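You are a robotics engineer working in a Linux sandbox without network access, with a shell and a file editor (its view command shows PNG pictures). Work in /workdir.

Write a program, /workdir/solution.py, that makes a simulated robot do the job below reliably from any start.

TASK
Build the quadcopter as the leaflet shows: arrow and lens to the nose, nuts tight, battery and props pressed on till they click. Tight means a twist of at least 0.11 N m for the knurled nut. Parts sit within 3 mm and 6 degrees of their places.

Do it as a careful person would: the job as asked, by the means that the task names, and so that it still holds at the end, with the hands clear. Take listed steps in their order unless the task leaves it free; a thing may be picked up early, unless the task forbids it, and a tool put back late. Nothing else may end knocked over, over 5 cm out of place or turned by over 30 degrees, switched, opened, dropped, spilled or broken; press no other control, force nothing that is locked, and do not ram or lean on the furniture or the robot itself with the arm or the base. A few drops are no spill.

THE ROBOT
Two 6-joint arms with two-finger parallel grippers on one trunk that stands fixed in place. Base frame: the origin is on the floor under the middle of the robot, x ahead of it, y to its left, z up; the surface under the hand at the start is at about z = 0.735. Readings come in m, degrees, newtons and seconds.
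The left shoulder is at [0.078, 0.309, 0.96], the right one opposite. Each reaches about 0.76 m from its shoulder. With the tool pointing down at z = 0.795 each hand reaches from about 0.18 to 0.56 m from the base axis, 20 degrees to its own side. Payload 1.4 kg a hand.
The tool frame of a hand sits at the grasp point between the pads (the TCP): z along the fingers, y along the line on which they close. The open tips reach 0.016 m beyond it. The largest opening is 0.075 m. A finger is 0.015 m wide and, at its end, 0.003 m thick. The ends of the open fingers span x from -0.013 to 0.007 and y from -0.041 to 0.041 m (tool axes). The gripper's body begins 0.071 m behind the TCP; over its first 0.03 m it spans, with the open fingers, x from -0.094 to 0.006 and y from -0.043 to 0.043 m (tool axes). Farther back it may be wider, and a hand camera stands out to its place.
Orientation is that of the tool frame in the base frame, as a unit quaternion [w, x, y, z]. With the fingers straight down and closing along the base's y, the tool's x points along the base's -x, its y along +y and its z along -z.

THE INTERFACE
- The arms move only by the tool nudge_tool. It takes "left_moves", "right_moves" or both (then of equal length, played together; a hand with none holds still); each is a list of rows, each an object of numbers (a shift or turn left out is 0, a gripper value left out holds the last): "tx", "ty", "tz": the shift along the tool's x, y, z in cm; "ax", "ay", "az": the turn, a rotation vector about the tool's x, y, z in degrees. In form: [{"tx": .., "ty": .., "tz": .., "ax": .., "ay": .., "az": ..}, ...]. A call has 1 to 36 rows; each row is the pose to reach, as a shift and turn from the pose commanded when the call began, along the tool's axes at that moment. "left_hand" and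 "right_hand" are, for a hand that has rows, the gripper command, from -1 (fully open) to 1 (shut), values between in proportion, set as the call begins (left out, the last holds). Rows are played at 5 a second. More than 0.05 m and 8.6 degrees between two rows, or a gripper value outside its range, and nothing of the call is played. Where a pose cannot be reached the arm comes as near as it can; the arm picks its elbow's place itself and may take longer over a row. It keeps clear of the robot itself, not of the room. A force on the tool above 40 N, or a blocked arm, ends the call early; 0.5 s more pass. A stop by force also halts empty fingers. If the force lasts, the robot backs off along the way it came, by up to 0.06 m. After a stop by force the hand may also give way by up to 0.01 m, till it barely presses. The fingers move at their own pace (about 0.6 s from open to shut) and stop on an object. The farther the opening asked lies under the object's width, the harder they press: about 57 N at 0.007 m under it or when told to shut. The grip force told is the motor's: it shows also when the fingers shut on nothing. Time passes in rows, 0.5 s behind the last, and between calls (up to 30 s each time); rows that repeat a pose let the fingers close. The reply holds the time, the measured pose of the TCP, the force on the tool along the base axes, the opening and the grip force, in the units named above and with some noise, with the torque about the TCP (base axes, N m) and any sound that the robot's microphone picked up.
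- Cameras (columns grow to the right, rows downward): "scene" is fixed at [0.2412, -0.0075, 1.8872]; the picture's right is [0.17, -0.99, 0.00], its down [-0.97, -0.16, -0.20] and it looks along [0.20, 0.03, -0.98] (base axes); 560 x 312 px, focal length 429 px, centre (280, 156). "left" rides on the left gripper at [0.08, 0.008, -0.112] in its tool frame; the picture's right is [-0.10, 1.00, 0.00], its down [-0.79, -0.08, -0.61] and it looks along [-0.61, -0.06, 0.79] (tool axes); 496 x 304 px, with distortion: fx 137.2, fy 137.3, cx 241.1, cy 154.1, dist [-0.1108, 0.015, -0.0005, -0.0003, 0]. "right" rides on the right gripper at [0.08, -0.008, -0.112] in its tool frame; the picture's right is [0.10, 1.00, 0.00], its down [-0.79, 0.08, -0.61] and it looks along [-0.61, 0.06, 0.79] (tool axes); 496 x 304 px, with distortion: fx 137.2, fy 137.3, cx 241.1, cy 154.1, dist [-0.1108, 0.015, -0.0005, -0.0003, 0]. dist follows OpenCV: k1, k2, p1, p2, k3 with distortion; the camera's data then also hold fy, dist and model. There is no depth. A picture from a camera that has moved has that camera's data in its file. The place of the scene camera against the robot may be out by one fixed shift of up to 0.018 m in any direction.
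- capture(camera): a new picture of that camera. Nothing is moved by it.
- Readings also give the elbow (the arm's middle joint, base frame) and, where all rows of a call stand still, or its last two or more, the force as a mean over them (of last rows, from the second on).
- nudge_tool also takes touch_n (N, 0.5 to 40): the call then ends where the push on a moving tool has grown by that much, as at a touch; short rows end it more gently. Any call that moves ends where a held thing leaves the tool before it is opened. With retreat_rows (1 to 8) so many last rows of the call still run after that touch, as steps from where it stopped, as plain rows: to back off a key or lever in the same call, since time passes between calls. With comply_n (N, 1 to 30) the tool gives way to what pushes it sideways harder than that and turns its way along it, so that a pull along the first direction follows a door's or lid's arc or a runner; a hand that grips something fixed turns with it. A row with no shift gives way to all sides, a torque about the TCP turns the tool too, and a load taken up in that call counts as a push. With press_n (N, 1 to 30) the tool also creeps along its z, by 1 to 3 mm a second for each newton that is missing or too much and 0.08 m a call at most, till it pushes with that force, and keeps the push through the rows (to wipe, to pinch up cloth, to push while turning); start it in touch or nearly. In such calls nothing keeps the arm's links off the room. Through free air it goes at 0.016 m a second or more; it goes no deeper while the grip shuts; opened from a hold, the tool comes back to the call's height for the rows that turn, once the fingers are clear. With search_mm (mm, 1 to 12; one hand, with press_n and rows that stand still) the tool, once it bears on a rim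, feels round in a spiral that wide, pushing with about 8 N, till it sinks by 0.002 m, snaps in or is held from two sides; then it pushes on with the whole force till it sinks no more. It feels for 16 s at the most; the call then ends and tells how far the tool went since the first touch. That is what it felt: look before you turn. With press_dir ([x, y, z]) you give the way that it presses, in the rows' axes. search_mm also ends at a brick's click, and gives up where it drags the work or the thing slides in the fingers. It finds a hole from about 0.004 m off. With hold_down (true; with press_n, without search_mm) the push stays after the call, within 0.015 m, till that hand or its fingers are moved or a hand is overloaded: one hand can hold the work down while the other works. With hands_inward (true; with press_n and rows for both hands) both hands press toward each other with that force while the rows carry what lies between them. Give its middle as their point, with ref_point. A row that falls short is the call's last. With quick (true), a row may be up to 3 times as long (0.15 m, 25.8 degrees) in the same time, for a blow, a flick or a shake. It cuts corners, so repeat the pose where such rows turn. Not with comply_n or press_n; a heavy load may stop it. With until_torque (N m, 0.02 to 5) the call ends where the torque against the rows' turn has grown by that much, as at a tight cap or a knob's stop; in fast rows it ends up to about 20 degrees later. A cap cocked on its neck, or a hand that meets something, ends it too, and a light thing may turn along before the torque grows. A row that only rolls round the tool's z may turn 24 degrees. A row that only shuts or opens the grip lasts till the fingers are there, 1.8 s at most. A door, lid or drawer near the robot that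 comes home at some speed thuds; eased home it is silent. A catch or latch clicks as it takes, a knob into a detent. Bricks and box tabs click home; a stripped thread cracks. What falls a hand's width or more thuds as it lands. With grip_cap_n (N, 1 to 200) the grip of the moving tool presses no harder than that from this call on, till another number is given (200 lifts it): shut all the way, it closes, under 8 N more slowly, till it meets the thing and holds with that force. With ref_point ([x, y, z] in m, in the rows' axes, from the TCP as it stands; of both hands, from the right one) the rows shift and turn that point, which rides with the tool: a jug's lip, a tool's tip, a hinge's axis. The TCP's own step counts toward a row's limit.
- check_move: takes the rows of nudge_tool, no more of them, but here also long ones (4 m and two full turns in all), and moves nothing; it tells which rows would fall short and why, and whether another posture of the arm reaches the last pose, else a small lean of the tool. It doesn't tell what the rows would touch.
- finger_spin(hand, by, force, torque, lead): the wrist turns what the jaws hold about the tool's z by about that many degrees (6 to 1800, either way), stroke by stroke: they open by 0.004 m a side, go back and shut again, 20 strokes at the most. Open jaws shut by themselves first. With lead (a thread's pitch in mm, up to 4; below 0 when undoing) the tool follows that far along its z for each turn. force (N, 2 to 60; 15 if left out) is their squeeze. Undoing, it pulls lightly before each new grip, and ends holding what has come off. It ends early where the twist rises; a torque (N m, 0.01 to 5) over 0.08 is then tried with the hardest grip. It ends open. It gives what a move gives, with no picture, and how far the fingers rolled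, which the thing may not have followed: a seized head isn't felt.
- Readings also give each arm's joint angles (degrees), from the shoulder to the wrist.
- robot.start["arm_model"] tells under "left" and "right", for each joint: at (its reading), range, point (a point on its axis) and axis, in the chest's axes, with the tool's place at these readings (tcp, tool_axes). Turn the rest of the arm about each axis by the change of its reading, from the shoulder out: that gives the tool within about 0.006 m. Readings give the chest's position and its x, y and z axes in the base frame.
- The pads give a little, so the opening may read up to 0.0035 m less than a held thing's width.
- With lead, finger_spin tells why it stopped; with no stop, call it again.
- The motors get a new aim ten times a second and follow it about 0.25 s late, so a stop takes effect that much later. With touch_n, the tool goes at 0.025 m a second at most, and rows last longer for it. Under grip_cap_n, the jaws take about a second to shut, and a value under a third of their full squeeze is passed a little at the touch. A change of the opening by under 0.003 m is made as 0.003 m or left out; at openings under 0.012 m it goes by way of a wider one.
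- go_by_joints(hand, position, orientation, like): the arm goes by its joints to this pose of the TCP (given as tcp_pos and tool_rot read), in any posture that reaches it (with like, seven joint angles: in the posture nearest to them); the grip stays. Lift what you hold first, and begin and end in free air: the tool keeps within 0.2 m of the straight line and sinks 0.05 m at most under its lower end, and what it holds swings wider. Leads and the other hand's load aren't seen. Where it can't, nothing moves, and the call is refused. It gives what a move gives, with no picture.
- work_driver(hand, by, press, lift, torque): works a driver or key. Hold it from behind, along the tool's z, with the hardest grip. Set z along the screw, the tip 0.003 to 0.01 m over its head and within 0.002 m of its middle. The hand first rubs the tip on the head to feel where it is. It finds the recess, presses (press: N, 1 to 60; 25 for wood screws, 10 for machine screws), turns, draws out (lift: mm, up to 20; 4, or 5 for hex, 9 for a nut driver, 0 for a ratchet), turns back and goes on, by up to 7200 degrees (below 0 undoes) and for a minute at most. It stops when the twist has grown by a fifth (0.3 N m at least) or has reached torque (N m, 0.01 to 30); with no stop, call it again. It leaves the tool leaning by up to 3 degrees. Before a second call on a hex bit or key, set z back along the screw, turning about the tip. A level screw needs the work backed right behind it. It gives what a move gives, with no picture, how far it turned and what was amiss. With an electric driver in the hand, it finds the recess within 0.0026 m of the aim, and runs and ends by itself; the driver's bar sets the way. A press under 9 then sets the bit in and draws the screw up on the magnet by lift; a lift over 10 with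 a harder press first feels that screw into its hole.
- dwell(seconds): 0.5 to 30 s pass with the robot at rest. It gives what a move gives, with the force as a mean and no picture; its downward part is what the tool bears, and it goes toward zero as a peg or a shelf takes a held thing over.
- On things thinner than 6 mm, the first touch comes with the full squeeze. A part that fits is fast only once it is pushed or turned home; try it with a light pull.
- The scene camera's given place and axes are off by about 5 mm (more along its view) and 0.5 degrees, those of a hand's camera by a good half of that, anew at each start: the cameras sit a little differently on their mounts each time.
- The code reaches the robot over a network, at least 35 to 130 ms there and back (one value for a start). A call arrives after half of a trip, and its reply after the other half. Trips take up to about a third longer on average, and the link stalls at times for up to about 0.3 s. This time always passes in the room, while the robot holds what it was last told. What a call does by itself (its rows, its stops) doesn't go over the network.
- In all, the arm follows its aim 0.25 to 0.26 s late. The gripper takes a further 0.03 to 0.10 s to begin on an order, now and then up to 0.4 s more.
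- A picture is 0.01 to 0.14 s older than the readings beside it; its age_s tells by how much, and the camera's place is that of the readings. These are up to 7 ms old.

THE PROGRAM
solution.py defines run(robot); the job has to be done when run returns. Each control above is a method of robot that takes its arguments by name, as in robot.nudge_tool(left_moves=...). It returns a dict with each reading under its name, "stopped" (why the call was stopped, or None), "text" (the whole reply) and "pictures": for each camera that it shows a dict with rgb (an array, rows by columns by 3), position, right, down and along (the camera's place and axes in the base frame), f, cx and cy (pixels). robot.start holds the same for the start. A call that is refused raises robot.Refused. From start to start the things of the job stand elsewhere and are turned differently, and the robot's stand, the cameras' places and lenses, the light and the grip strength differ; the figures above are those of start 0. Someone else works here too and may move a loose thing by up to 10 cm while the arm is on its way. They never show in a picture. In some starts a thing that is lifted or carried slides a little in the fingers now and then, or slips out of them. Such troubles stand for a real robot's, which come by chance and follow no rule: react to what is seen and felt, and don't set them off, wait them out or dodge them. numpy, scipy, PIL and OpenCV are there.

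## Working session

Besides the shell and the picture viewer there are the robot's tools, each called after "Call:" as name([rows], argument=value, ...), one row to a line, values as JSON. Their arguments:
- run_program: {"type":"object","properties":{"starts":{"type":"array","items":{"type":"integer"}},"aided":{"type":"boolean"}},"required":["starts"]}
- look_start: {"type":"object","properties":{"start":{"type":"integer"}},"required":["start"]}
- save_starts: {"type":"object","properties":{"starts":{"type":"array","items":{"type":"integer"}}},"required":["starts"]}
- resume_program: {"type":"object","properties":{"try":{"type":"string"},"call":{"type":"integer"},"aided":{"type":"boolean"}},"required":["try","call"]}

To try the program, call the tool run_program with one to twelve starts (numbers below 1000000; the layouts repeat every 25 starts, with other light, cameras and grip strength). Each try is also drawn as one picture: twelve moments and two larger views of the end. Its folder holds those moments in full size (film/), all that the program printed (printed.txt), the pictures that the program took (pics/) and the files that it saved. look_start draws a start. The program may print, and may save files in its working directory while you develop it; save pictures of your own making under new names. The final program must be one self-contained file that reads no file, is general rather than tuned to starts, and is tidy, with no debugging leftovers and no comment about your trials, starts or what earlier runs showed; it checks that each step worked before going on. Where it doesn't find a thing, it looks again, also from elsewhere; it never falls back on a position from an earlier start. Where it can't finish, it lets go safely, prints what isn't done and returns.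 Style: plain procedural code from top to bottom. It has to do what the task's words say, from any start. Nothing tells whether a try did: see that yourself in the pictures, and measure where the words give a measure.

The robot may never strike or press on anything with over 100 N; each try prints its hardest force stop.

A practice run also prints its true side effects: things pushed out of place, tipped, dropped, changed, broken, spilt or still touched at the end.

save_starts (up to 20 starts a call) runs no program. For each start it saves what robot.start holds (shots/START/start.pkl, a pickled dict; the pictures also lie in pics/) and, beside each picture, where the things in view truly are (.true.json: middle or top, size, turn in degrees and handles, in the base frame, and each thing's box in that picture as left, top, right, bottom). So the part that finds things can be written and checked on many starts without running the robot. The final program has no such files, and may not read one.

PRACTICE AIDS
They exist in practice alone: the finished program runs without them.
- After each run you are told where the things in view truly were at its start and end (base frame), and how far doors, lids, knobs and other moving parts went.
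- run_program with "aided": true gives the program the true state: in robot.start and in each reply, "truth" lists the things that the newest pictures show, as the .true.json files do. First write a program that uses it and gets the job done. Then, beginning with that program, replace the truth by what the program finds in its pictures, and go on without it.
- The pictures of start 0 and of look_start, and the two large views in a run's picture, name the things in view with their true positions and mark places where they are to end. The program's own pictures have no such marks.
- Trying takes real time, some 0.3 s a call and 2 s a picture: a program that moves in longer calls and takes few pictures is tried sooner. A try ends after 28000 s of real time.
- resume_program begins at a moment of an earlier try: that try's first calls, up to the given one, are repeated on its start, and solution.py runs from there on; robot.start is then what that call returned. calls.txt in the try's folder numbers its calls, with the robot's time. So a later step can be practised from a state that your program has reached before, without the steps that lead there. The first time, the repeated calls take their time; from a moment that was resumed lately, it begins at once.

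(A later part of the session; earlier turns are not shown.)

```bash
cd /workdir; cat src/e_arm.py src/f_belief.py src/g_see.py
```

```text
# ---------------------------------------------------------------- the arms' geometry

SIDE = {'left': 1, 'right': -1}
JOINTS = [0, 1, 3, 4, 5, 6]
LOWEST = np.array([-100, -60, 29, -85, 18, -116.0])
HIGHEST = np.array([100, 114, 160, 85, 162, 116.0])
UPPER_ARM, FOREARM, ELBOW_STEP, WRIST_LINK = 0.264, 0.245, 0.06, 0.074
WRIST_IN_TOOL = np.array([-0.044, 0, -0.1663])
DOWN = np.diag([-1.0, 1, -1])


def shoulder(hand):
    return np.array([0.06, 0.3 * SIDE[hand], 0.96])


def chain(hand, q):
    """For joint angles in degrees: a point on each joint's axis, the axes, and the tool's pose (base frame)."""
    s, q = SIDE[hand], np.moveaxis(np.asarray(q, float), -1, 0)
    R1 = turn(2, -s * q[0])
    R2, R3, R4 = (R1 @ turn(1, a) for a in (q[1], q[1] + q[2] - 90, q[1] + q[2] + q[3] - 180))
    R6 = R4 @ turn(0, s * (q[4] - 90)) @ turn(2, s * q[5]) @ DOWN
    p2 = shoulder(hand) + 0.02 * R1[..., 0]
    p3 = p2 + UPPER_ARM * R2[..., 2]
    p4 = p3 + R3 @ [FOREARM, 0, ELBOW_STEP]
    p5 = p4 - WRIST_LINK * R4[..., 2]
    points = np.stack([p2 - 0.02 * R1[..., 0], p2, p3, p4, p5, p5], -2)
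    axes = np.stack([-s * R1[..., 2], R1[..., 1], R1[..., 1], R1[..., 1], s * R4[..., 0], -s * R6[..., 2]], -2)
    return points, axes, pose(p5 - R6 @ WRIST_IN_TOOL, R6)


def tool_at(hand, q):
    return chain(hand, q)[2]


def joint_slopes(hand, q, point=None):
    """How a point of the tool (its TCP if none is given) shifts and turns for each degree of each joint."""
    points, axes, T = chain(hand, q)
    point = T[:3, 3] if point is None else point
    return np.radians(np.c_[np.cross(axes, point - points), axes]).T


def joints_for(hand, T):
    """Joint angles for tool poses; one out of reach gets a stretched elbow."""
    s, R = SIDE[hand], T[..., :3, :3]
    wrist = T[..., :3, 3] + R @ WRIST_IN_TOOL - shoulder(hand)
    swing = heading(wrist)
    R = turn(2, -swing) @ R @ DOWN
    pitch = np.arctan2(R[..., 0, 2], R[..., 2, 2])
    pitch -= 2 * np.pi * (pitch > 2)
    side = -np.arcsin(np.clip(R[..., 1, 2], -1, 1))
    roll = np.arctan2(R[..., 1, 0], R[..., 1, 1])
    x = np.hypot(wrist[..., 0], wrist[..., 1]) - 0.02 + WRIST_LINK * np.sin(pitch)
    z = wrist[..., 2] + WRIST_LINK * np.cos(pitch)
    lower = np.hypot(FOREARM, ELBOW_STEP)
    bend = np.arccos(np.clip((x * x + z * z - UPPER_ARM ** 2 - lower ** 2) / (2 * UPPER_ARM * lower), -1, 1))
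    q2 = np.arctan2(x, z) - np.arctan2(lower * np.sin(bend), UPPER_ARM + lower * np.cos(bend))
    q3 = bend + np.arctan2(ELBOW_STEP, FOREARM)
    q4 = pitch - q2 - q3 + np.pi
    return np.degrees(np.stack([-s * np.radians(swing), q2, q3, q4, np.pi / 2 + s * side, s * roll], -1))


def spare(q):
    """The degrees that joint angles keep from their useful limits."""
    return np.minimum(q - LOWEST, HIGHEST - q).min(-1)


def weight_torques(hand, q):
    """About what the links' weight puts on each joint, in N m."""
    points, axes, T = chain(hand, q)
    centres = np.r_[(points[1:4] + points[2:5]) / 2, carry(T, np.array([[-0.044, 0, -0.146], [-0.035, 0, -0.095]]))]
    weights = np.outer([1.47, 0.98, 0.47, 0.4, 0.6], -9.81 * UP)
    return np.array([(np.cross(centres - points[j], weights)[max(j - 1, 0):] @ axes[j]).sum() for j in range(6)])
# ---------------------------------------------------------------- what is believed, and how surely

# One Kalman filter holds the robot's place against the board, each arm's reading errors and every part's pose.
KIT = {'frame': 1, 'arm': 4, 'clamp': 1, 'driver': 1, 'camera': 1, 'autopilot': 1, 'deck': 1, 'nut': 4, 'battery': 1,
       'green prop': 2, 'orange prop': 2}
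OFFSET, DRIFT, SAG, MOUNT, SWELL, PER_ARM = 0, 6, 12, 18, 24, 25
UNKNOWNS = 6 + 2 * PER_ARM + 6 * sum(KIT.values())
DRIFT_SPREAD = np.array([.2, .2, .2, .3, .3, .3])
WORLD, ARMS, THINGS = {}, {}, {}


def spreads(mm, degrees):
    return np.r_[np.broadcast_to(mm, 3) * MM, np.radians(np.broadcast_to(degrees, 3))]


def begin_belief(start):
    """Sets up the filter; the board is first taken to lie straight ahead."""
    WORLD.update(stand=pose((-0.53, 0, -0.747)), board=np.eye(4), reading=start, views=[])
    first = [spreads((100, 100, 3), (.3, .3, 1.5))]
    for i, hand in enumerate(SIDE):
        ARMS[hand] = {'slot': 6 + PER_ARM * i, 'errors': np.zeros(PER_ARM), 'q': read_angles(hand, start),
                      'opening': start[hand + '_opening']}
        given = inverse(tool_at(hand, ARMS[hand]['q'])) @ make_view(start['pictures'][hand])['T']
        ARMS[hand].update(given_mount=given, mount=given)
        first += [[1.5, 1.5, 1.5, 2, 2.5, 4], DRIFT_SPREAD, [0, .15, .15, .6, .6, 1], spreads(3, .5), [.25]]
    THINGS.clear()
    for kind, count in KIT.items():
        for i in range(count):
            THINGS[kind if count == 1 else f'{kind} {i + 1}'] = {
                'kind': kind, 'slot': 6 + 2 * PER_ARM + 6 * len(THINGS), 'T': np.eye(4), 'hand': None,
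                'known': False, 'placed': False}
    WORLD['spread'] = np.diag(np.concatenate(first + [np.zeros(6 * len(THINGS))]) ** 2)


def read_angles(hand, reading):
    turned = tool_at(hand, np.array(reading[hand + '_joint angles'])[JOINTS])[:3, :3]
    return joints_for(hand, pose(reading[hand + '_tcp_pos'], turned))


def angle_errors(hand, q):
    e = ARMS[hand]['errors']
    return e[OFFSET:DRIFT] + e[DRIFT:SAG] + e[SAG:MOUNT] * weight_torques(hand, q)


def tool_pose(hand, q=None):
    """Where the tool truly is in the board's frame when the joints read q."""
    q = ARMS[hand]['q'] if q is None else np.asarray(q)
    return WORLD['stand'] @ tool_at(hand, q + angle_errors(hand, q.reshape(-1, 6).mean(0)))


def readings_for(hand, T):
    """What the joints read when the tool truly is at T; for a stack of poses, roughly."""
    q = joints_for(hand, inverse(WORLD['stand']) @ T)
    if q.ndim > 1:
        return q - angle_errors(hand, np.array([0, 55, 80, 20, 90, 0.0]))
    return q - angle_errors(hand, q - angle_errors(hand, q))


def place_of(name):
    thing = THINGS[name]
    return tool_pose(thing['hand']) @ thing['T'] if thing['hand'] else thing['T']


def lever(origin, point):
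    L = np.eye(6)
    L[:3, 3:] = np.cross(np.eye(3), point - origin).T
    return L


def both(R):
    return np.kron(np.eye(2), R)


def tool_slopes(hand, point):
    """How a point that rides with the tool shifts and turns with each unknown."""
    stand, q, slot = WORLD['stand'], ARMS[hand]['q'], ARMS[hand]['slot']
    J = both(stand[:3, :3]) @ joint_slopes(hand, q + angle_errors(hand, q), (point - stand[:3, 3]) @ stand[:3, :3])
    A = np.zeros((6, UNKNOWNS))
    A[:, :6] = lever(np.zeros(3), point)
    A[:, slot:slot + MOUNT] = np.c_[J, J, J * weight_torques(hand, q)]
    return A


def camera_slopes(hand, point):
    tool, slot = tool_pose(hand), ARMS[hand]['slot'] + MOUNT
    A = tool_slopes(hand, point)
    A[:, slot:slot + 6] = lever((tool @ ARMS[hand]['mount'])[:3, 3], point) @ both(tool[:3, :3])
    return A


def thing_slopes(name):
    hand, slot = THINGS[name]['hand'], THINGS[name]['slot']
    A = tool_slopes(hand, place_of(name)[:3, 3]) if hand else np.zeros((6, UNKNOWNS))
    A[:, slot:slot + 6] = both(tool_pose(hand)[:3, :3]) if hand else np.eye(6)
    return A


def correct(step):
    WORLD['stand'] = nudged(np.eye(4), step[:6]) @ WORLD['stand']
    for arm in ARMS.values():
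        own = step[arm['slot']:arm['slot'] + PER_ARM]
        arm['errors'] = arm['errors'] + own
        arm['mount'] = nudged(arm['mount'], own[MOUNT:SWELL])
    for thing in THINGS.values():
        thing['T'] = nudged(thing['T'], step[thing['slot']:thing['slot'] + 6])


def learn(A, surprise, spread):
    """Takes in that A times the unknowns' errors is the surprise, give or take the spread."""
    P = WORLD['spread']
    gain = np.linalg.solve(A @ P @ A.T + np.diag(np.square(spread)), A @ P).T
    P = P - gain @ A @ P
    WORLD['spread'] = (P + P.T) / 2
    correct(gain @ surprise)


def loosen(slot, spread):
    i = slot + np.arange(len(spread))
    WORLD['spread'][i, i] += np.square(spread)


def put(name, T, spread):
    """Forgets all about a thing's pose and takes it to be T in the board's frame."""
    thing, P = THINGS[name], WORLD['spread']
    thing.update(T=T, hand=None, known=True)
    P[thing['slot']:thing['slot'] + 6] = P[:, thing['slot']:thing['slot'] + 6] = 0
    loosen(thing['slot'], spread)


def hand_over(name, hand):
    """From now on the thing rides with that hand, or with none."""
    thing, T, A = THINGS[name], place_of(name), thing_slopes(name)
    if hand:
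        tool = tool_pose(hand)
        T, A = inverse(tool) @ T, both(tool[:3, :3].T) @ (A - tool_slopes(hand, T[:3, 3]))
    F = np.eye(UNKNOWNS)
    F[thing['slot']:thing['slot'] + 6] = A
    WORLD['spread'] = F @ WORLD['spread'] @ F.T
    thing.update(T=T, hand=hand)


def note_motion(hand, q):
    """Play in the gears makes the readings' errors wander as the joints turn."""
    arm = ARMS[hand]
    travel = abs(q - arm['q'])
    keep = np.exp(-(travel + 0.15 * travel.sum()) / 25)
    i = arm['slot'] + DRIFT + np.arange(6)
    WORLD['spread'][i] *= keep[:, None]
    WORLD['spread'][:, i] *= keep
    loosen(i[0], DRIFT_SPREAD * np.sqrt(1 - keep ** 2))
    arm['errors'][DRIFT:SAG] *= keep
    arm['q'] = q


def note_reading(reading):
    WORLD['reading'] = reading
    for hand, arm in ARMS.items():
        note_motion(hand, read_angles(hand, reading))
        arm['opening'] = reading[hand + '_opening']
# ---------------------------------------------------------------- fitting the shapes to the pictures

def scene_now(hand=None):
    """The shapes and poses of all that is known, by name; a hand's fingers and its load if one is given."""
    scene = {name: (SHAPES[name], WORLD['board']) for name in ('board', 'table')}
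    scene.update({name: (SHAPES[thing['kind']], place_of(name)) for name, thing in THINGS.items()
                  if thing['known'] and thing['hand'] in (None, hand)})
    if hand:
        scene['fingers'] = make_shape(finger_solids(ARMS[hand]['opening'])), tool_pose(hand)
    return scene


def camera_pose(hand):
    return tool_pose(hand) @ ARMS[hand]['mount']


def coarse_pixels(view, step=6):
    rows, columns = view['image'].shape[:2]
    return np.mgrid[step // 2:columns:step, step // 2:rows:step].reshape(2, -1).T


def balance(view, scene):
    """Scales the picture's colours so that the lit board is white."""
    pixels = coarse_pixels(view)
    colour = cast(list(scene.values()), view['T'][:3, 3], rays_through(view, pixels))[3]
    seen = view['image'][pixels[:, 1], pixels[:, 0]][colour == COLOUR_ID['mat']]
    seen = seen[np.ptp(seen, axis=1) < 0.25 * seen.mean(1)]
    if len(seen) > 30:
        level = seen.mean(1)
        low, high = np.percentile(level, [50, 90])
        view['image'] /= np.median(seen[(level >= low) & (level <= high)], axis=0)


def nearest_edges(offsets, merits, shift, scale):
    """For each outline sample moved by the shift: the way to its likeliest edge and that edge's weight."""
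    miss = offsets - shift[..., None]
    weight = merits / (1 + (miss / scale) ** 2) ** 2
    best = weight.argmax(-1)[..., None]
    return np.take_along_axis(miss, best, -1)[..., 0], np.take_along_axis(weight, best, -1)[..., 0]


def best_start(B, offsets, merits, reach):
    """Tries several starting guesses z, for which the samples move by B z, and gives the best outcome."""
    some = slice(None, None, 1 + len(B) // 250)
    B, offsets, merits = B[some], offsets[some], merits[some]
    ways = np.linalg.svd(B, full_matrices=False)[2][:6]
    B = B @ ways.T
    z = np.random.default_rng(0).normal(size=(32, len(ways))) * np.linspace(0, 1.6, 32)[:, None]
    for scale in np.geomspace(max(reach / 4, 1), 0.8, 7):
        miss, weight = nearest_edges(offsets, merits, z @ B.T, scale)
        weight = weight / scale ** 2
        H = (B.T * weight[:, None]) @ B + np.eye(len(ways))
        z = z + np.linalg.solve(H, ((weight * miss) @ B - z)[..., None])[..., 0]
    worth = nearest_edges(offsets, merits, z @ B.T, 1.2)[1].sum(1) - 0.7 * (z * z).sum(1)
    return z[worth.argmax()] @ ways


def fit_outlines(view, scene, names, S, swell):
    """Finds the twists of the named shapes (and the change in how far bright areas swell) that suit the picture.

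    S is their spread beforehand. Gives the twists, the information on them, and for each shape the
    number of outline samples in view and the share of them that found an edge.
    """
    values, vectors = np.linalg.eigh(S)
    L = vectors * np.sqrt(np.maximum(values, 0))
    z, unsure, wanted = np.zeros(len(S)), np.eye(len(S)), [list(scene).index(name) for name in names]
    for attempt in range(4):
        y, moved = L @ z, list(scene.values())
        for i, k in enumerate(wanted):
            moved[k] = moved[k][0], nudged(moved[k][1], y[6 * i:6 * i + 6])
        samples = outline_samples(view, moved, wanted)
        if samples is None:
            return None
        G, J = pixel_slopes(view, samples['world'], samples['normal']), np.zeros((len(samples['world']), len(S)))
        for i, k in enumerate(wanted):
            own = samples['thing'] == k
            J[own, 6 * i:6 * i + 6] = np.c_[G[own], np.cross(samples['world'][own] - moved[k][1][:3, 3], G[own])]
        J[:, -1] = np.clip((PALETTE[samples['inside']] - PALETTE[samples['outside']]).mean(1) / 0.4, -1, 1)
        B = J @ L
        reach = int(np.clip(2.5 + 3 * np.percentile(np.sqrt(((B @ unsure) * B).sum(1)), 80), 2, 16 if not attempt else 6))
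        offsets, merits = find_edges(view, samples, reach)
        offsets, weighted = offsets - J[:, -1:] * (swell + y[-1]), merits * samples['weight'][:, None]
        step = best_start(B, offsets, weighted, reach) if not attempt and reach > 2 else np.zeros(len(S))
        for scale in (1.5, 1.0, 0.7, 0.7):
            miss, weight = nearest_edges(offsets, weighted, B @ step, scale)
            unsure = np.linalg.inv((B.T * weight) @ B / 0.6 ** 2 + np.eye(len(S)))
            step += unsure @ (B.T @ (weight * miss) / 0.6 ** 2 - z - step)
        z += step
        if attempt and np.percentile(abs(B @ step), 90) < 0.5:
            break
    found = (np.minimum(merits / 0.3, 1) * (abs(offsets - (B @ step)[:, None]) < 1)).max(1) * samples['weight']
    counts = np.array([samples['weight'][samples['thing'] == k].sum() for k in wanted])
    shares = np.array([found[samples['thing'] == k].sum() for k in wanted]) / (counts + 1e-9)
    return L @ z, (J.T * weight) @ J / 0.6 ** 2, counts, shares, z @ z


def take_in(hand, view, names, least_share=0.0):
    """Corrects the belief by the outlines of the named things, unless too few of them are found.

    Gives the number of outline samples in view and the share of them that was found.
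    """
    scene, arm = scene_now(hand), ARMS[hand]
    view['T'] = camera_pose(hand)
    rows = []
    for name in names:
        origin = scene[name][1][:3, 3]
        own = thing_slopes(name) if name in THINGS else tool_slopes(hand, origin) if name == 'fingers' else 0
        rows.append(own - camera_slopes(hand, origin))
    A, P = np.concatenate(rows + [np.eye(UNKNOWNS)[[arm['slot'] + SWELL]]]), WORLD['spread']
    slack = [spreads(.3, .08) if name == 'board' else spreads(.4, .3) if name == 'fingers' else spreads(.12, .25)
             for name in names]
    S = A @ P @ A.T + np.diag(np.concatenate(slack + [[.1]]) ** 2)
    fit = fit_outlines(view, scene, names, S, arm['errors'][SWELL])
    if fit is None:
        return 0, 0
    y, H, counts, shares, _ = fit
    count, share = counts.sum(), counts @ shares / counts.sum()
    if share >= least_share and count > 6:
        P = P - P @ A.T @ np.linalg.solve(np.eye(len(S)) + H @ S, H) @ A @ P
        correct(WORLD['spread'] @ A.T @ np.linalg.solve(S, y))
        WORLD['spread'] = (P + P.T) / 2
        view['T'] = camera_pose(hand)
    return count, share


def digest(hand, picture):
    """Lets one picture of a hand's camera correct the belief; gives the picture as a view."""
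    view = make_view(picture)
    note_motion(hand, joints_for(hand, view['T'] @ inverse(ARMS[hand]['given_mount'])))
    view.update(T=camera_pose(hand), hand=hand, fits={})
    balance(view, scene_now(hand))
    eye = view['T'][:3, 3]
    near = sorted((np.linalg.norm(place_of(name)[:3, 3] - eye), name) for name, thing in THINGS.items()
                  if thing['known'] and thing['hand'] in (None, hand))
    fixed = ['board'] + [name for far, name in near if THINGS[name]['placed'] and far < 0.4]
    view['fits']['fingers'] = take_in(hand, view, ['fingers'], 0.5)
    view['fits']['board'] = take_in(hand, view, fixed, 0.4)
    for far, name in near:
        if far < 0.33 and name not in fixed:
            view['fits'][name] = take_in(hand, view, [name], 0.5)
    view['scene'] = scene_now(hand)
    return view
```

```bash
cd /workdir; cat src/h_room.py src/i_move.py src/j_find.py
```

```text
# ---------------------------------------------------------------- heights of all that stands on the table

MAP_CORNER, MAP_SIZE = np.array([-0.5, -0.75]), (900, 1500)
TABLE_TOP = -0.012
STAND = np.array([-0.14, 0.2, 0.009])


def top_heights(shape, T):
    """The cells (1 mm) that a shape covers, and the height of its top there."""
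    corners = carry(T, shape['points'])[:, :2]
    low = np.maximum(((corners.min(0) - MAP_CORNER) / MM).astype(int) - 1, 0)
    high = np.minimum(((corners.max(0) - MAP_CORNER) / MM).astype(int) + 3, MAP_SIZE)
    cells = np.mgrid[low[0]:max(high[0], low[0] + 1), low[1]:max(high[1], low[1] + 1)].reshape(2, -1).T
    eye = np.r_[corners.mean(0), 8.0]
    rays = unit(np.c_[MAP_CORNER + cells * MM, np.full(len(cells), 0.02)] - eye)
    depth, met = cast([(shape, T)], eye, rays)[:2]
    met = (met == 0) & (cells < MAP_SIZE).all(1)
    return tuple(cells[met].T), eye[2] + rays[met, 2] * depth[met]


def bare_heights():
    """The table with the board, its pads, stand and pegs, the leaflet, the shelves and the robot's own platform."""
    x, y = MAP_CORNER[:, None, None] + np.mgrid[:MAP_SIZE[0], :MAP_SIZE[1]] * MM
    H = np.where((x > -0.2133) & (x < 0.1733) & (abs(y) < 0.448), 0, TABLE_TOP).astype(np.float32)
    H[np.hypot(abs(x) - MOTOR * MM, abs(y) - MOTOR * MM) < 0.0125] = 0.003
    H[(abs(abs(x + 0.0025) - 0.0425) < 0.02) & (abs(y - 0.2) < 0.02)] = 0.0055
    H[np.hypot(x - STAND[0], y - STAND[1]) < 0.012] = STAND[2]
    for px, py in [(-175 + 46 * i, -355) for i in range(4)] + [(a, b) for a in (-100, -160) for b in (-172, -232)]:
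        H[np.hypot(x - px * MM, y - py * MM) < 0.0025] = 0.004
    H = np.where(abs(y) < 0.225, np.maximum(H, (x - 0.212) * 2.2), H)
    H[y > 0.65] = 0.6
    H[x < WORLD['stand'][0, 3] + 0.175] = 0.15
    return H.astype(np.float32)


def heights(without=()):
    if 'bare' not in WORLD:
        WORLD['bare'] = bare_heights()
    H = WORLD['bare'].copy()
    for name, thing in THINGS.items():
        if thing['known'] and not thing['hand'] and name not in without:
            if 'tops' not in thing or np.greater(gap_between(thing['tops'][0], thing['T']), 0.4).any():
                thing['tops'] = (thing['T'],) + top_heights(SHAPES[thing['kind']], thing['T'])
            _, cells, top = thing['tops']
            H[cells] = np.maximum(H[cells], top)
    return H


def height_at(H, points):
    cells = np.rint((points[..., :2] - MAP_CORNER) / MM).astype(np.int32)
    return H[cells[..., 0].clip(0, MAP_SIZE[0] - 1), cells[..., 1].clip(0, MAP_SIZE[1] - 1)]


def widened(H, mm):
    """The heights with everything grown sideways by about that much."""
    square = int(round(mm * 0.45))
    H = cv2.dilate(H, np.ones((2 * square + 1, 2 * square + 1), np.uint8))
    return cv2.dilate(H, cv2.getStructuringElement(cv2.MORPH_CROSS, (3, 3)), iterations=mm - square)


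def terrain(without=()):
    H = heights(without)
    return {mm: widened(H, mm) for mm in (1, 2, 4, 8, 16)}


FINGER_LEVELS = [-60, -40, -20, 0, 16]
FINGER_SIZES = [-50, -38, -24, -13.5, -5], [10, 10, 10, 7.4, 5.8], [27, 16, 6.5, 4.4, 3.2]


def finger_points():
    """Points over the skin of the finger at positive y, with the jaws shut."""
    points = []
    for z in np.r_[16:-20:-3.0, -20:-61:-4.0]:
        x0, x1, thick = (np.interp(z, FINGER_LEVELS, v) for v in FINGER_SIZES)
        points += [(x, thick, z) for x in np.linspace(x0, x1, 2 + int((x1 - x0) / 4))]
        points += [(x, y, z) for x in (x0, x1) for y in np.arange(0, thick - 1, 3)]
    return np.array(points) * MM


def body_points():
    """Points over the gripper's body, the wrist and the camera on its stalk."""
    box = [(x, y, z) for x in np.linspace(-94, 10, 9) for y in np.linspace(-46, 46, 8) for z in (-68, -84, -101)
           if z == -68 or x in (-94, 10) or abs(y) == 46]
    wrist = [(x, y, z) for x, y in ring(-44, 0, 36, 12) for z in (-120, -150, -180, -205)]
    ball = unit(np.mgrid[-1:2, -1:2, -1:2].reshape(3, -1).T) * 17
    camera = np.r_[ball + [82, 8, -114], ball + [82, -8, -114], np.linspace([10, 0, -106], [70, 0, -112], 6)]
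    return np.r_[box, wrist, camera] * MM


FINGER_POINTS, BODY_POINTS = finger_points(), body_points()


def headroom(maps, T, opening, finger_mm=2, body_mm=8):
    """How far the hand at each tool pose could sink, keeping these distances sideways; for the body, also downward."""
    finger = FINGER_POINTS + np.multiply.outer(opening, [[0, 0.5, 0]])
    fingers, body = carry(T, np.concatenate([finger, finger * [1, -1, 1]], -2)), carry(T, BODY_POINTS)
    return np.minimum((fingers[..., 2] - height_at(maps[finger_mm], fingers)).min(-1),
                      (body[..., 2] - height_at(maps[body_mm], body)).min(-1) - 0.6 * body_mm * MM)


def skin_points(shape, spacing=0.003):
    """Points along all edges of a shape."""
    A, B = shape['points'][shape['edges'][:, 0]], shape['points'][shape['edges'][:, 1]]
    points = np.concatenate([np.linspace(a, b, 2 + int(np.linalg.norm(b - a) / spacing)) for a, b in zip(A, B)])
    return points[np.unique(np.rint(points / spacing * 3), axis=0, return_index=True)[1]]


SKIN = {kind: skin_points(SHAPES[kind]) for kind in KIT}
WEIGHT_AT = {kind: SHAPES[kind]['middle'] * [0, 0, 0.9] + [0.066 * (kind == 'arm'), 0, 0] for kind in KIT}


def rested(kind, T, H=None):
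    """The pose near T in which a part lies at rest on the heights H, or on level ground."""
    for _ in range(4):
        points, centre = carry(T, SKIN[kind]), T[:3, 3] + T[:3, :3] @ WEIGHT_AT[kind]
        arms, ground = points - centre, 0 if H is None else height_at(H, points)
        rise = np.c_[np.ones(len(points)), arms[:, 1], -arms[:, 0]]
        sink, *tilt = linprog([1, 0, 0], -rise, points[:, 2] - ground, bounds=[(-1, 1), (-.12, .12), (-.12, .12)]).x
        step = np.r_[0, 0, sink, tilt, 0]
        T = nudged(T, lever(centre, T[:3, 3]) @ step)
        if np.abs(tilt).max() < 0.01:
            break
    return T
# ---------------------------------------------------------------- moving arms with soft, sticky joints

STIFFNESS = np.radians([80, 80, 80, 10, 10, 10.0])
PARKED = np.array([-15, 5, 95, 75, 90, 0.0])
OPEN = 0.075


def begin_arms(robot):
    """Each arm has its last command in joint angles, and the lead that each joint needs to go down and up."""
    WORLD['robot'] = robot
    for hand, arm in ARMS.items():
        arm['leads'] = np.array([[-.25, -1.3, -1.2, -.8, -.6, -.55], [.25, 1.4, .6, .8, .6, .55]])
        set_command(hand)


def set_command(hand):
    """Makes the commanded pose the measured one, so that both are known again."""
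    T, q = tool_at(hand, ARMS[hand]['q']), ARMS[hand]['q']
    x, y, z, w = Rotation.from_matrix(T[:3, :3]).as_quat().tolist()
    ARMS[hand]['command'] = q
    try:
        note_reading(WORLD['robot'].go_by_joints(hand=hand, position=T[:3, 3].tolist(), orientation=[w, x, y, z],
                                                 like=np.insert(q, 2, 0).tolist()))
    except WORLD['robot'].Refused as refusal:
        print('could not set the command anew:', refusal)


def play(hand, commands, **options):
    """Plays joint commands as rows; tells whether all of them were played."""
    arm, rows = ARMS[hand], []
    for q in commands:
        last = rows[-1] if rows else arm['command']
        mm, degrees = gap_between(tool_at(hand, last), tool_at(hand, q))
        rows += list(np.linspace(last, q, 2 + int(max(mm / 42, degrees / 7.5)))[1:])
    for first in range(0, len(rows), 36):
        part = rows[first:first + 36]
        steps = inverse(tool_at(hand, arm['command'])) @ tool_at(hand, part)
        steps = np.c_[steps[:, :3, 3] * 100, Rotation.from_matrix(steps[:, :3, :3]).as_rotvec(degrees=True)]
        moves = [dict(zip(('tx', 'ty', 'tz', 'ax', 'ay', 'az'), step)) for step in steps.tolist()]
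        reply = WORLD['robot'].nudge_tool(**{hand + '_moves': moves}, **options)
        note_reading(reply)
        arm['command'] = part[-1]
        if reply['stopped'] or 'out of reach' in reply['text']:
            print('cut short:', reply['stopped'] or 'out of reach')
            set_command(hand)
            return False
    return True


def commands_along(hand, path):
    """Commands that drag the joints along a path; also the way that each one goes last, and where it should end."""
    arm, commands = ARMS[hand], []
    at, way = arm['q'], np.zeros(6)
    for q in path:
        way = np.where(abs(q - at) > 0.15, np.sign(q - at), way)
        at = np.where((q - at) * way > 0, q, at)
        commands.append(at + arm['leads'].mean(0) + way * np.ptp(arm['leads'], axis=0) / 2)
    return commands, way, at


def follow(hand, path, trust=0.4, **options):
    """Moves through free air along joint angles, ends with slack joints and learns the leads from the outcome."""
    arm, before = ARMS[hand], ARMS[hand]['q']
    commands, way, end = commands_along(hand, path)
    if not play(hand, commands + commands[-1:] * 2 + [end + arm['leads'].mean(0)] * 2, **options):
        return False
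    miss = end - arm['q']
    if abs(miss).max() > 2.5 and np.linalg.norm(felt_force(hand)) < 4:
        print('the arm is not where it was sent')
        set_command(hand)
        return False
    if np.linalg.norm(felt_force(hand)) < 3:
        moved = np.nonzero((np.ptp(np.r_[[before], path], axis=0) > 0.8) & (way != 0))[0]
        arm['leads'][(way[moved] > 0).astype(int), moved] += trust * miss[moved].clip(-0.8, 0.8)
    return True


def felt_force(hand):
    reading = WORLD['reading']
    return WORLD['stand'][:3, :3] @ reading.get(hand + '_mean force', reading[hand + '_wrist_force'])


def joint_line(hand, a, b, mm=30.0, degrees=6.0):
    """Joint angles from a (left out) to b, in steps that move the tool by no more than that."""
    far, turned = gap_between(tool_at(hand, a), tool_at(hand, b))
    return list(np.linspace(a, b, 2 + int(max(far / mm, turned / degrees, abs(b - a).max() / degrees)))[1:])


def risen(hand, q, height):
    """Joint angles with the tool that much higher, straight up as far as the arm reaches."""
    T = shifted(tool_at(hand, q), height * UP)
    straight = joints_for(hand, T)
    for share in (1, 0.6, 0.3, 0):
        other = q + share * (straight - q)
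        if spare(other) > min(spare(q), 0) - 2.5:
            break
    for _ in range(2):
        other[1] += (T[2, 3] - tool_at(hand, other)[2, 3]) / joint_slopes(hand, other)[2, 1]
    return other


def rising(hand, q, height, mm=12.0):
    return [risen(hand, q, h) for h in np.linspace(0, height, 2 + int(height / MM / mm))[1:]]


def held_by(hand):
    return next((name for name, thing in THINGS.items() if thing['hand'] == hand), None)


def free_height(maps, hand, q):
    """How far the hand and its load are above all that is near them, at one set of readings or several."""
    T, name = tool_pose(hand, q), held_by(hand)
    room = headroom(maps, T, max(ARMS[hand]['opening'], 0.04), 16, 16)
    if name:
        load = carry(T @ THINGS[name]['T'], SKIN[THINGS[name]['kind']][::3])
        room = np.minimum(room, (load[..., 2] - height_at(maps[16], load)).min(-1))
    return room


def travel(hand, goal, maps=None, **options):
    """Goes up, over and down to the joint readings of the goal."""
    for other in SIDE:
        if other != hand and abs(ARMS[other]['q'] - PARKED).max() > 6 and abs(goal - PARKED).max() > 1:
            travel(other, PARKED)
    maps = maps or terrain()
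    for _ in range(3):
        ends = ARMS[hand]['q'], np.asarray(goal, float)
        needs = [np.clip(0.02 - free_height(maps, hand, q), 0, 0.09) for q in ends]
        for extra in np.arange(0, 0.21, 0.02):
            up, down = ([q] + rising(hand, q, need + extra, 20) for q, need in zip(ends, needs))
            across = joint_line(hand, up[-1], down[-1])
            if free_height(maps, hand, np.array(across)).min() > 0.012:
                break
        if follow(hand, up[1:] + across + down[-2::-1], **options):
            return True
        if WORLD['reading']['stopped']:
            return False
    return False


def grip_value(opening):
    return float(np.clip(1 - 2 * opening / OPEN, -1, 1))


def set_jaws(hand, opening, **options):
    return play(hand, [ARMS[hand]['command']] * 6, **{hand + '_hand': grip_value(opening)}, **options)


def look(hand):
    view = digest(hand, WORLD['robot'].capture(camera=hand)['pictures'][hand])
    WORLD['views'] = WORLD['views'][-23:] + [view]
    return view


def pointing(hand, target, tilt, roll=0, swing=0):
    """Tool axes that lean outward from the shoulder toward a point."""
    toward = heading(target - carry(WORLD['stand'], shoulder(hand)[None])[0])
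    return turn(2, toward + np.asarray(swing)) @ turn(1, -np.asarray(tilt)) @ turn(2, roll) @ DOWN


def viewing_angles(hand, target, distance, maps, swing=0, least_tilt=0):
    """Readings at which the hand points at a target from that far off, leaning as little as it can."""
    tilt, swings, back = (v.ravel() for v in np.meshgrid(
        np.arange(least_tilt, 66, 5.0), swing * np.array([1, 0.5, 0]), distance + np.arange(0, 0.2, 0.02)))
    R = pointing(hand, target, tilt, 0, swings)
    T = pose(target - back[:, None] * R[:, :, 2], R)
    q = readings_for(hand, T)
    cost = tilt + abs(swings - swing) + back / MM
    for i in np.argsort(cost):
        if spare(q[i]) > 6 and headroom(maps, T[i], OPEN, 16, 16) > 0.02 and T[i, 2, 3] > 0.085:
            return q[i]
    return None
# ---------------------------------------------------------------- finding parts

# For each colour: its hue, the hue's leeway (degrees) and the least strength that counts.
TINTS = {'purple': (-104, 30, .3), 'red': (-40, 22, .55), 'blue': (-174, 25, .33), 'teal': (134, 24, .28),
         'green': (87, 28, .33), 'yellow': (31, 15, .7), 'brass': (31, 15, .55), 'orange': (0, 17, .8),
         'cork': (8, 18, .4)}
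UPRIGHT, SIDES, OVERTURNED = np.eye(3), [turn(0, 90), turn(0, -90)], turn(0, 180)
# For each kind: its telling colour, how far that lies from its origin, the turn that leaves it the same, its ways to lie.
LOOKS = {
    'battery': ('teal', 20, 180, [UPRIGHT, SIDES[0]]),
    'driver': ('blue', 20, 90, [UPRIGHT, OVERTURNED]),
    'autopilot': ('red', 20, 360, [UPRIGHT, OVERTURNED]),
    'camera': ('yellow', 15, 360, [UPRIGHT, OVERTURNED, turn(1, 90)] + SIDES),
    'deck': ('purple', 55, 360, [UPRIGHT, OVERTURNED] + SIDES),
    'arm': ('purple', 15, 360, [UPRIGHT] + SIDES),
    'green prop': ('green', 50, 360, [UPRIGHT, SIDES[0], turn(1, 13) @ OVERTURNED]),
    'orange prop': ('orange', 50, 360, [UPRIGHT, SIDES[0], turn(1, 13) @ OVERTURNED]),
    'nut': ('brass', 12, 180, [UPRIGHT, SIDES[0]]),
    'clamp': ('silver', 120, 90, [UPRIGHT])}
ANCHOR = {kind: np.array([ARM_LENGTH * MM * (kind == 'arm'), 0, 0.01]) for kind in KIT}


def tint_score(image, colour):
    """From -1 to 1: how surely each pixel has that colour."""
    r, g, b = np.moveaxis(np.log(image + 0.08), -1, 0)
    u, v = r - b, 2 * g - r - b
    strength = np.hypot(u, v)
    if colour == 'dark':
        return np.minimum((0.6 - image.mean(-1)) / 0.2, (0.45 - strength) / 0.1).clip(-0.4, 0.7)
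    if colour not in TINTS:
        return np.minimum((image.mean(-1) - 0.35) / 0.2, (0.3 - strength) / 0.1).clip(-0.5, 0)
    hue, leeway, least = TINTS[colour]
    off = abs((np.degrees(np.arctan2(v, u)) - hue + 180) % 360 - 180)
    return np.minimum((strength - least) / 0.12, (leeway - off) / 6).clip(-0.35, 1)


def edge_field(image, half):
    """Edges as complex numbers with twice their angle, near 1 in size where the step is well over half."""
    dx, dy = (cv2.Sobel(image, -1, *order).reshape(image.shape[:2] + (-1,)) / 4 for order in ((1, 0), (0, 1)))
    field = ((dx * dx - dy * dy) + 2j * dx * dy).mean(-1)
    return field / (abs(field) + half ** 2)


def ground_grid(centre, cell, size):
    steps = (np.stack(np.meshgrid(*(np.arange(n) - n // 2 for n in size)), -1)) * cell
    return centre + np.concatenate([steps, np.zeros_like(steps[..., :1])], -1)


def paint(shape, T, eye, centre, cell, canvas):
    """Draws a shape's colour numbers onto the ground, as seen from the eye."""
    points = carry(T, shape['points'])
    points = eye + (points - eye) * ((eye[2] - centre[2]) / np.maximum(eye[2] - points[:, 2], 0.01))[:, None]
    spots = ((points[:, :2] - centre[:2]) / cell + np.array(canvas.shape[::-1]) // 2).clip(-2000, 2000)
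    spots = np.rint(spots * 16).astype(np.int32)
    for s in np.argsort(shape['centres'] @ T[2, :3]):
        cv2.fillConvexPoly(canvas, cv2.convexHull(spots[shape['spans'][s]]), int(shape['colour'][s]) + 1, shift=4)
    return canvas


def ground_picture(view, centre, cell, size, others):
    """A view laid onto the ground, and how much each cell counts; the other things and the hand do not count."""
    if 'clear' not in view:
        pixels = coarse_pixels(view, 4)
        own = [view['scene'][name] for name in view['scene'] if name == 'fingers' or name in view.get('load', ())]
        clear = cast(own, view['T'][:3, 3], rays_through(view, pixels))[1] < 0
        clear = cv2.erode(clear.reshape(-1, len(view['image']) // 4).T.astype(np.float32), np.ones((3, 3)))
        view['clear'] = cv2.resize(clear, view['image'].shape[1::-1])
    points, eye = ground_grid(centre, cell, size), view['T'][:3, 3]
    pixels, far = project(view, points), np.linalg.norm(points - eye, axis=-1)
    sharpness = (cell * view['f'][0]) ** 2 * (eye[2] - centre[2]) / far ** 3
    weight = in_picture(view, pixels) * sample(view['clear'], pixels) * np.minimum(sharpness, (cell / 0.0012) ** 2)
    below = eye + (points - eye) * (eye[2] - TABLE_TOP) / (eye[2] - centre[2])
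    weight *= (below[..., 0] > -0.228) & (abs(below[..., 1]) < 0.615)
    taken = np.zeros(size[::-1], np.uint8)
    for shape, T in others:
        paint(shape, T, eye, centre, cell, taken)
    taken = cv2.dilate(taken, np.ones((3, 3)), iterations=max(1, round(0.002 / cell)))
    image = sample(cv2.GaussianBlur(view['image'], (0, 0), 0.5) if cell > 0.002 else view['image'], pixels)
    return image, (weight * (taken == 0)).astype(np.float32)


def match(shape, poses, views, centre, cell, size, others):
    """For each pose shifted by each whole number of cells: how well the views show the shape there.

    Also gives what a perfect likeness would score without a shift.
    """
    colours = [list(COLOURS)[c] for c in np.unique(shape['colour'])]
    total, perfect = np.zeros((len(poses), size, size // 2 + 1), np.complex64), np.zeros(len(poses))
    for view in views:
        image, weight = ground_picture(view, centre, cell, (size, size), others)
        edges = edge_field(np.log(image + 0.15), 0.16) * weight
        seen = np.array([tint_score(image, c) * weight for c in colours] + [edges.real, edges.imag], np.float32)
        drawn = np.zeros((len(poses),) + seen.shape, np.float32)
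        for i, T in enumerate(poses):
            canvas = paint(shape, T, view['T'][:3, 3], centre, cell / 2, np.zeros((2 * size, 2 * size), np.uint8))
            masks = np.stack([cv2.resize((canvas == COLOUR_ID[c] + 1).astype(np.float32), (size, size),
                                         interpolation=cv2.INTER_AREA) for c in colours], -1)
            edges = edge_field(masks, 0.3) * 0.0015 / cell
            drawn[i, :-2], drawn[i, -2], drawn[i, -1] = np.moveaxis(masks, -1, 0), edges.real, edges.imag
            telling = masks @ [c in TINTS or 0.7 * (c == 'dark') for c in colours]
            perfect[i] += ((telling + abs(edges)) * np.maximum(weight, 0.3 * weight.max())).sum()
        total += (fft.rfft2(seen) * fft.rfft2(drawn).conj()).sum(1)
    return fft.fftshift(fft.irfft2(total, (size, size)), axes=(1, 2)), perfect


def best_shifts(scores, cell, reach):
    """For each map of scores: the best one within reach of no shift, and its shift."""
    shifts = ground_grid(np.zeros(3), cell, scores.shape[1:]).reshape(-1, 3)
    near = np.nonzero(np.linalg.norm(shifts, axis=1) <= reach)[0]
    scores = scores.reshape(len(scores), -1)[:, near]
    return scores.max(1), shifts[near[scores.argmax(1)]]


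def peaks(scores, count, apart):
    """The rows and columns of the highest values that lie so many cells apart."""
    scores, found = scores.astype(np.float32), []
    while len(found) < count and scores.max() > 0:
        row, column = np.unravel_index(scores.argmax(), scores.shape)
        found.append((row, column))
        cv2.circle(scores, (int(column), int(row)), apart, 0, -1)
    return found


def locate_board(hand):
    """Looks for the frame in its jig with the cork pads round it, and tries each likely place on the board's outline."""
    picture = WORLD['robot'].capture(camera=hand)['pictures'][hand]
    view = make_view(picture)
    view.update(T=camera_pose(hand), scene=scene_now(hand))
    balance(view, view['scene'])
    landmark = make_shape(frame_solids() + board_solids()[2:6])
    poses, places = pose(R=turn(2, np.arange(-15, 16, 5))), ground_grid(np.zeros(3), 0.003, (240, 240))
    scores = match(landmark, poses, [view], np.zeros(3), 0.003, 240, [])[0] * (abs(places).max(-1) < 0.26)
    before, outcomes = copy.deepcopy((WORLD['stand'], WORLD['spread'], ARMS, THINGS)), []
    for row, column in peaks(scores.max(0), 6, 15):
        found = shifted(poses[scores[:, row, column].argmax()], places[row, column])
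        put('frame', np.eye(4), spreads((.4, .4, .1), (.05, .05, .4)))
        THINGS['frame']['placed'] = True
        learn(-camera_slopes(hand, found[:3, 3])[[0, 1, 5]], twist_between(np.eye(4), found)[[0, 1, 5]], [.008, .008, .05])
        fits = digest(hand, picture)['fits']
        count, share = take_in(hand, view, ['frame'], 2)
        outcomes.append((min(fits['board'][1], share) * (count > 40), (WORLD['stand'], WORLD['spread'], {**ARMS}, {**THINGS})))
        recall(copy.deepcopy(before))
    share, outcome = max(outcomes, key=lambda o: o[0], default=(0, None))
    print('board', np.array([o[0] for o in outcomes]))
    if share > 0.55:
        recall(outcome)
    return share > 0.55


def recall(belief):
    WORLD['stand'], WORLD['spread'], arms, things = belief
    ARMS.update(arms)
    THINGS.update(things)


def find_board():
    """Points a hand at the middle of the table, and at other places if need be, till the board is found."""
    for x, y in ((0, 0), (0, 0), (-0.06, -0.1), (-0.06, 0.1), (0.05, 0.1), (0.05, -0.1)):
        hand = 'right' if ARMS['right']['q'][0] < PARKED[0] + 6 else 'left'
        WORLD['bare'] = np.full(MAP_SIZE, 0.07, np.float32)
        q = viewing_angles(hand, np.array([x, y, 0]), 0.16, terrain(), least_tilt=10)
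        if q is not None and travel(hand, q) and locate_board(hand):
            del WORLD['bare']
            return True
    return False


def survey(shift=0.0):
    """Both hands take pictures all over the board from high up; gives the views."""
    views, maps = [], terrain()
    for hand in ('right', 'left'):
        for i, y in enumerate((-0.04, 0.12, 0.27, 0.42)):
            for x, swing in ((-0.13, 20), (0.07, -20))[::1 - i % 2 * 2]:
                target = np.array([x + shift, (y + shift) * SIDE[hand], 0])
                q = viewing_angles(hand, target, 0.12, maps, swing * (-1) ** i, 5)
                if q is not None and travel(hand, q, maps):
                    views.append(look(hand))
    return views
```

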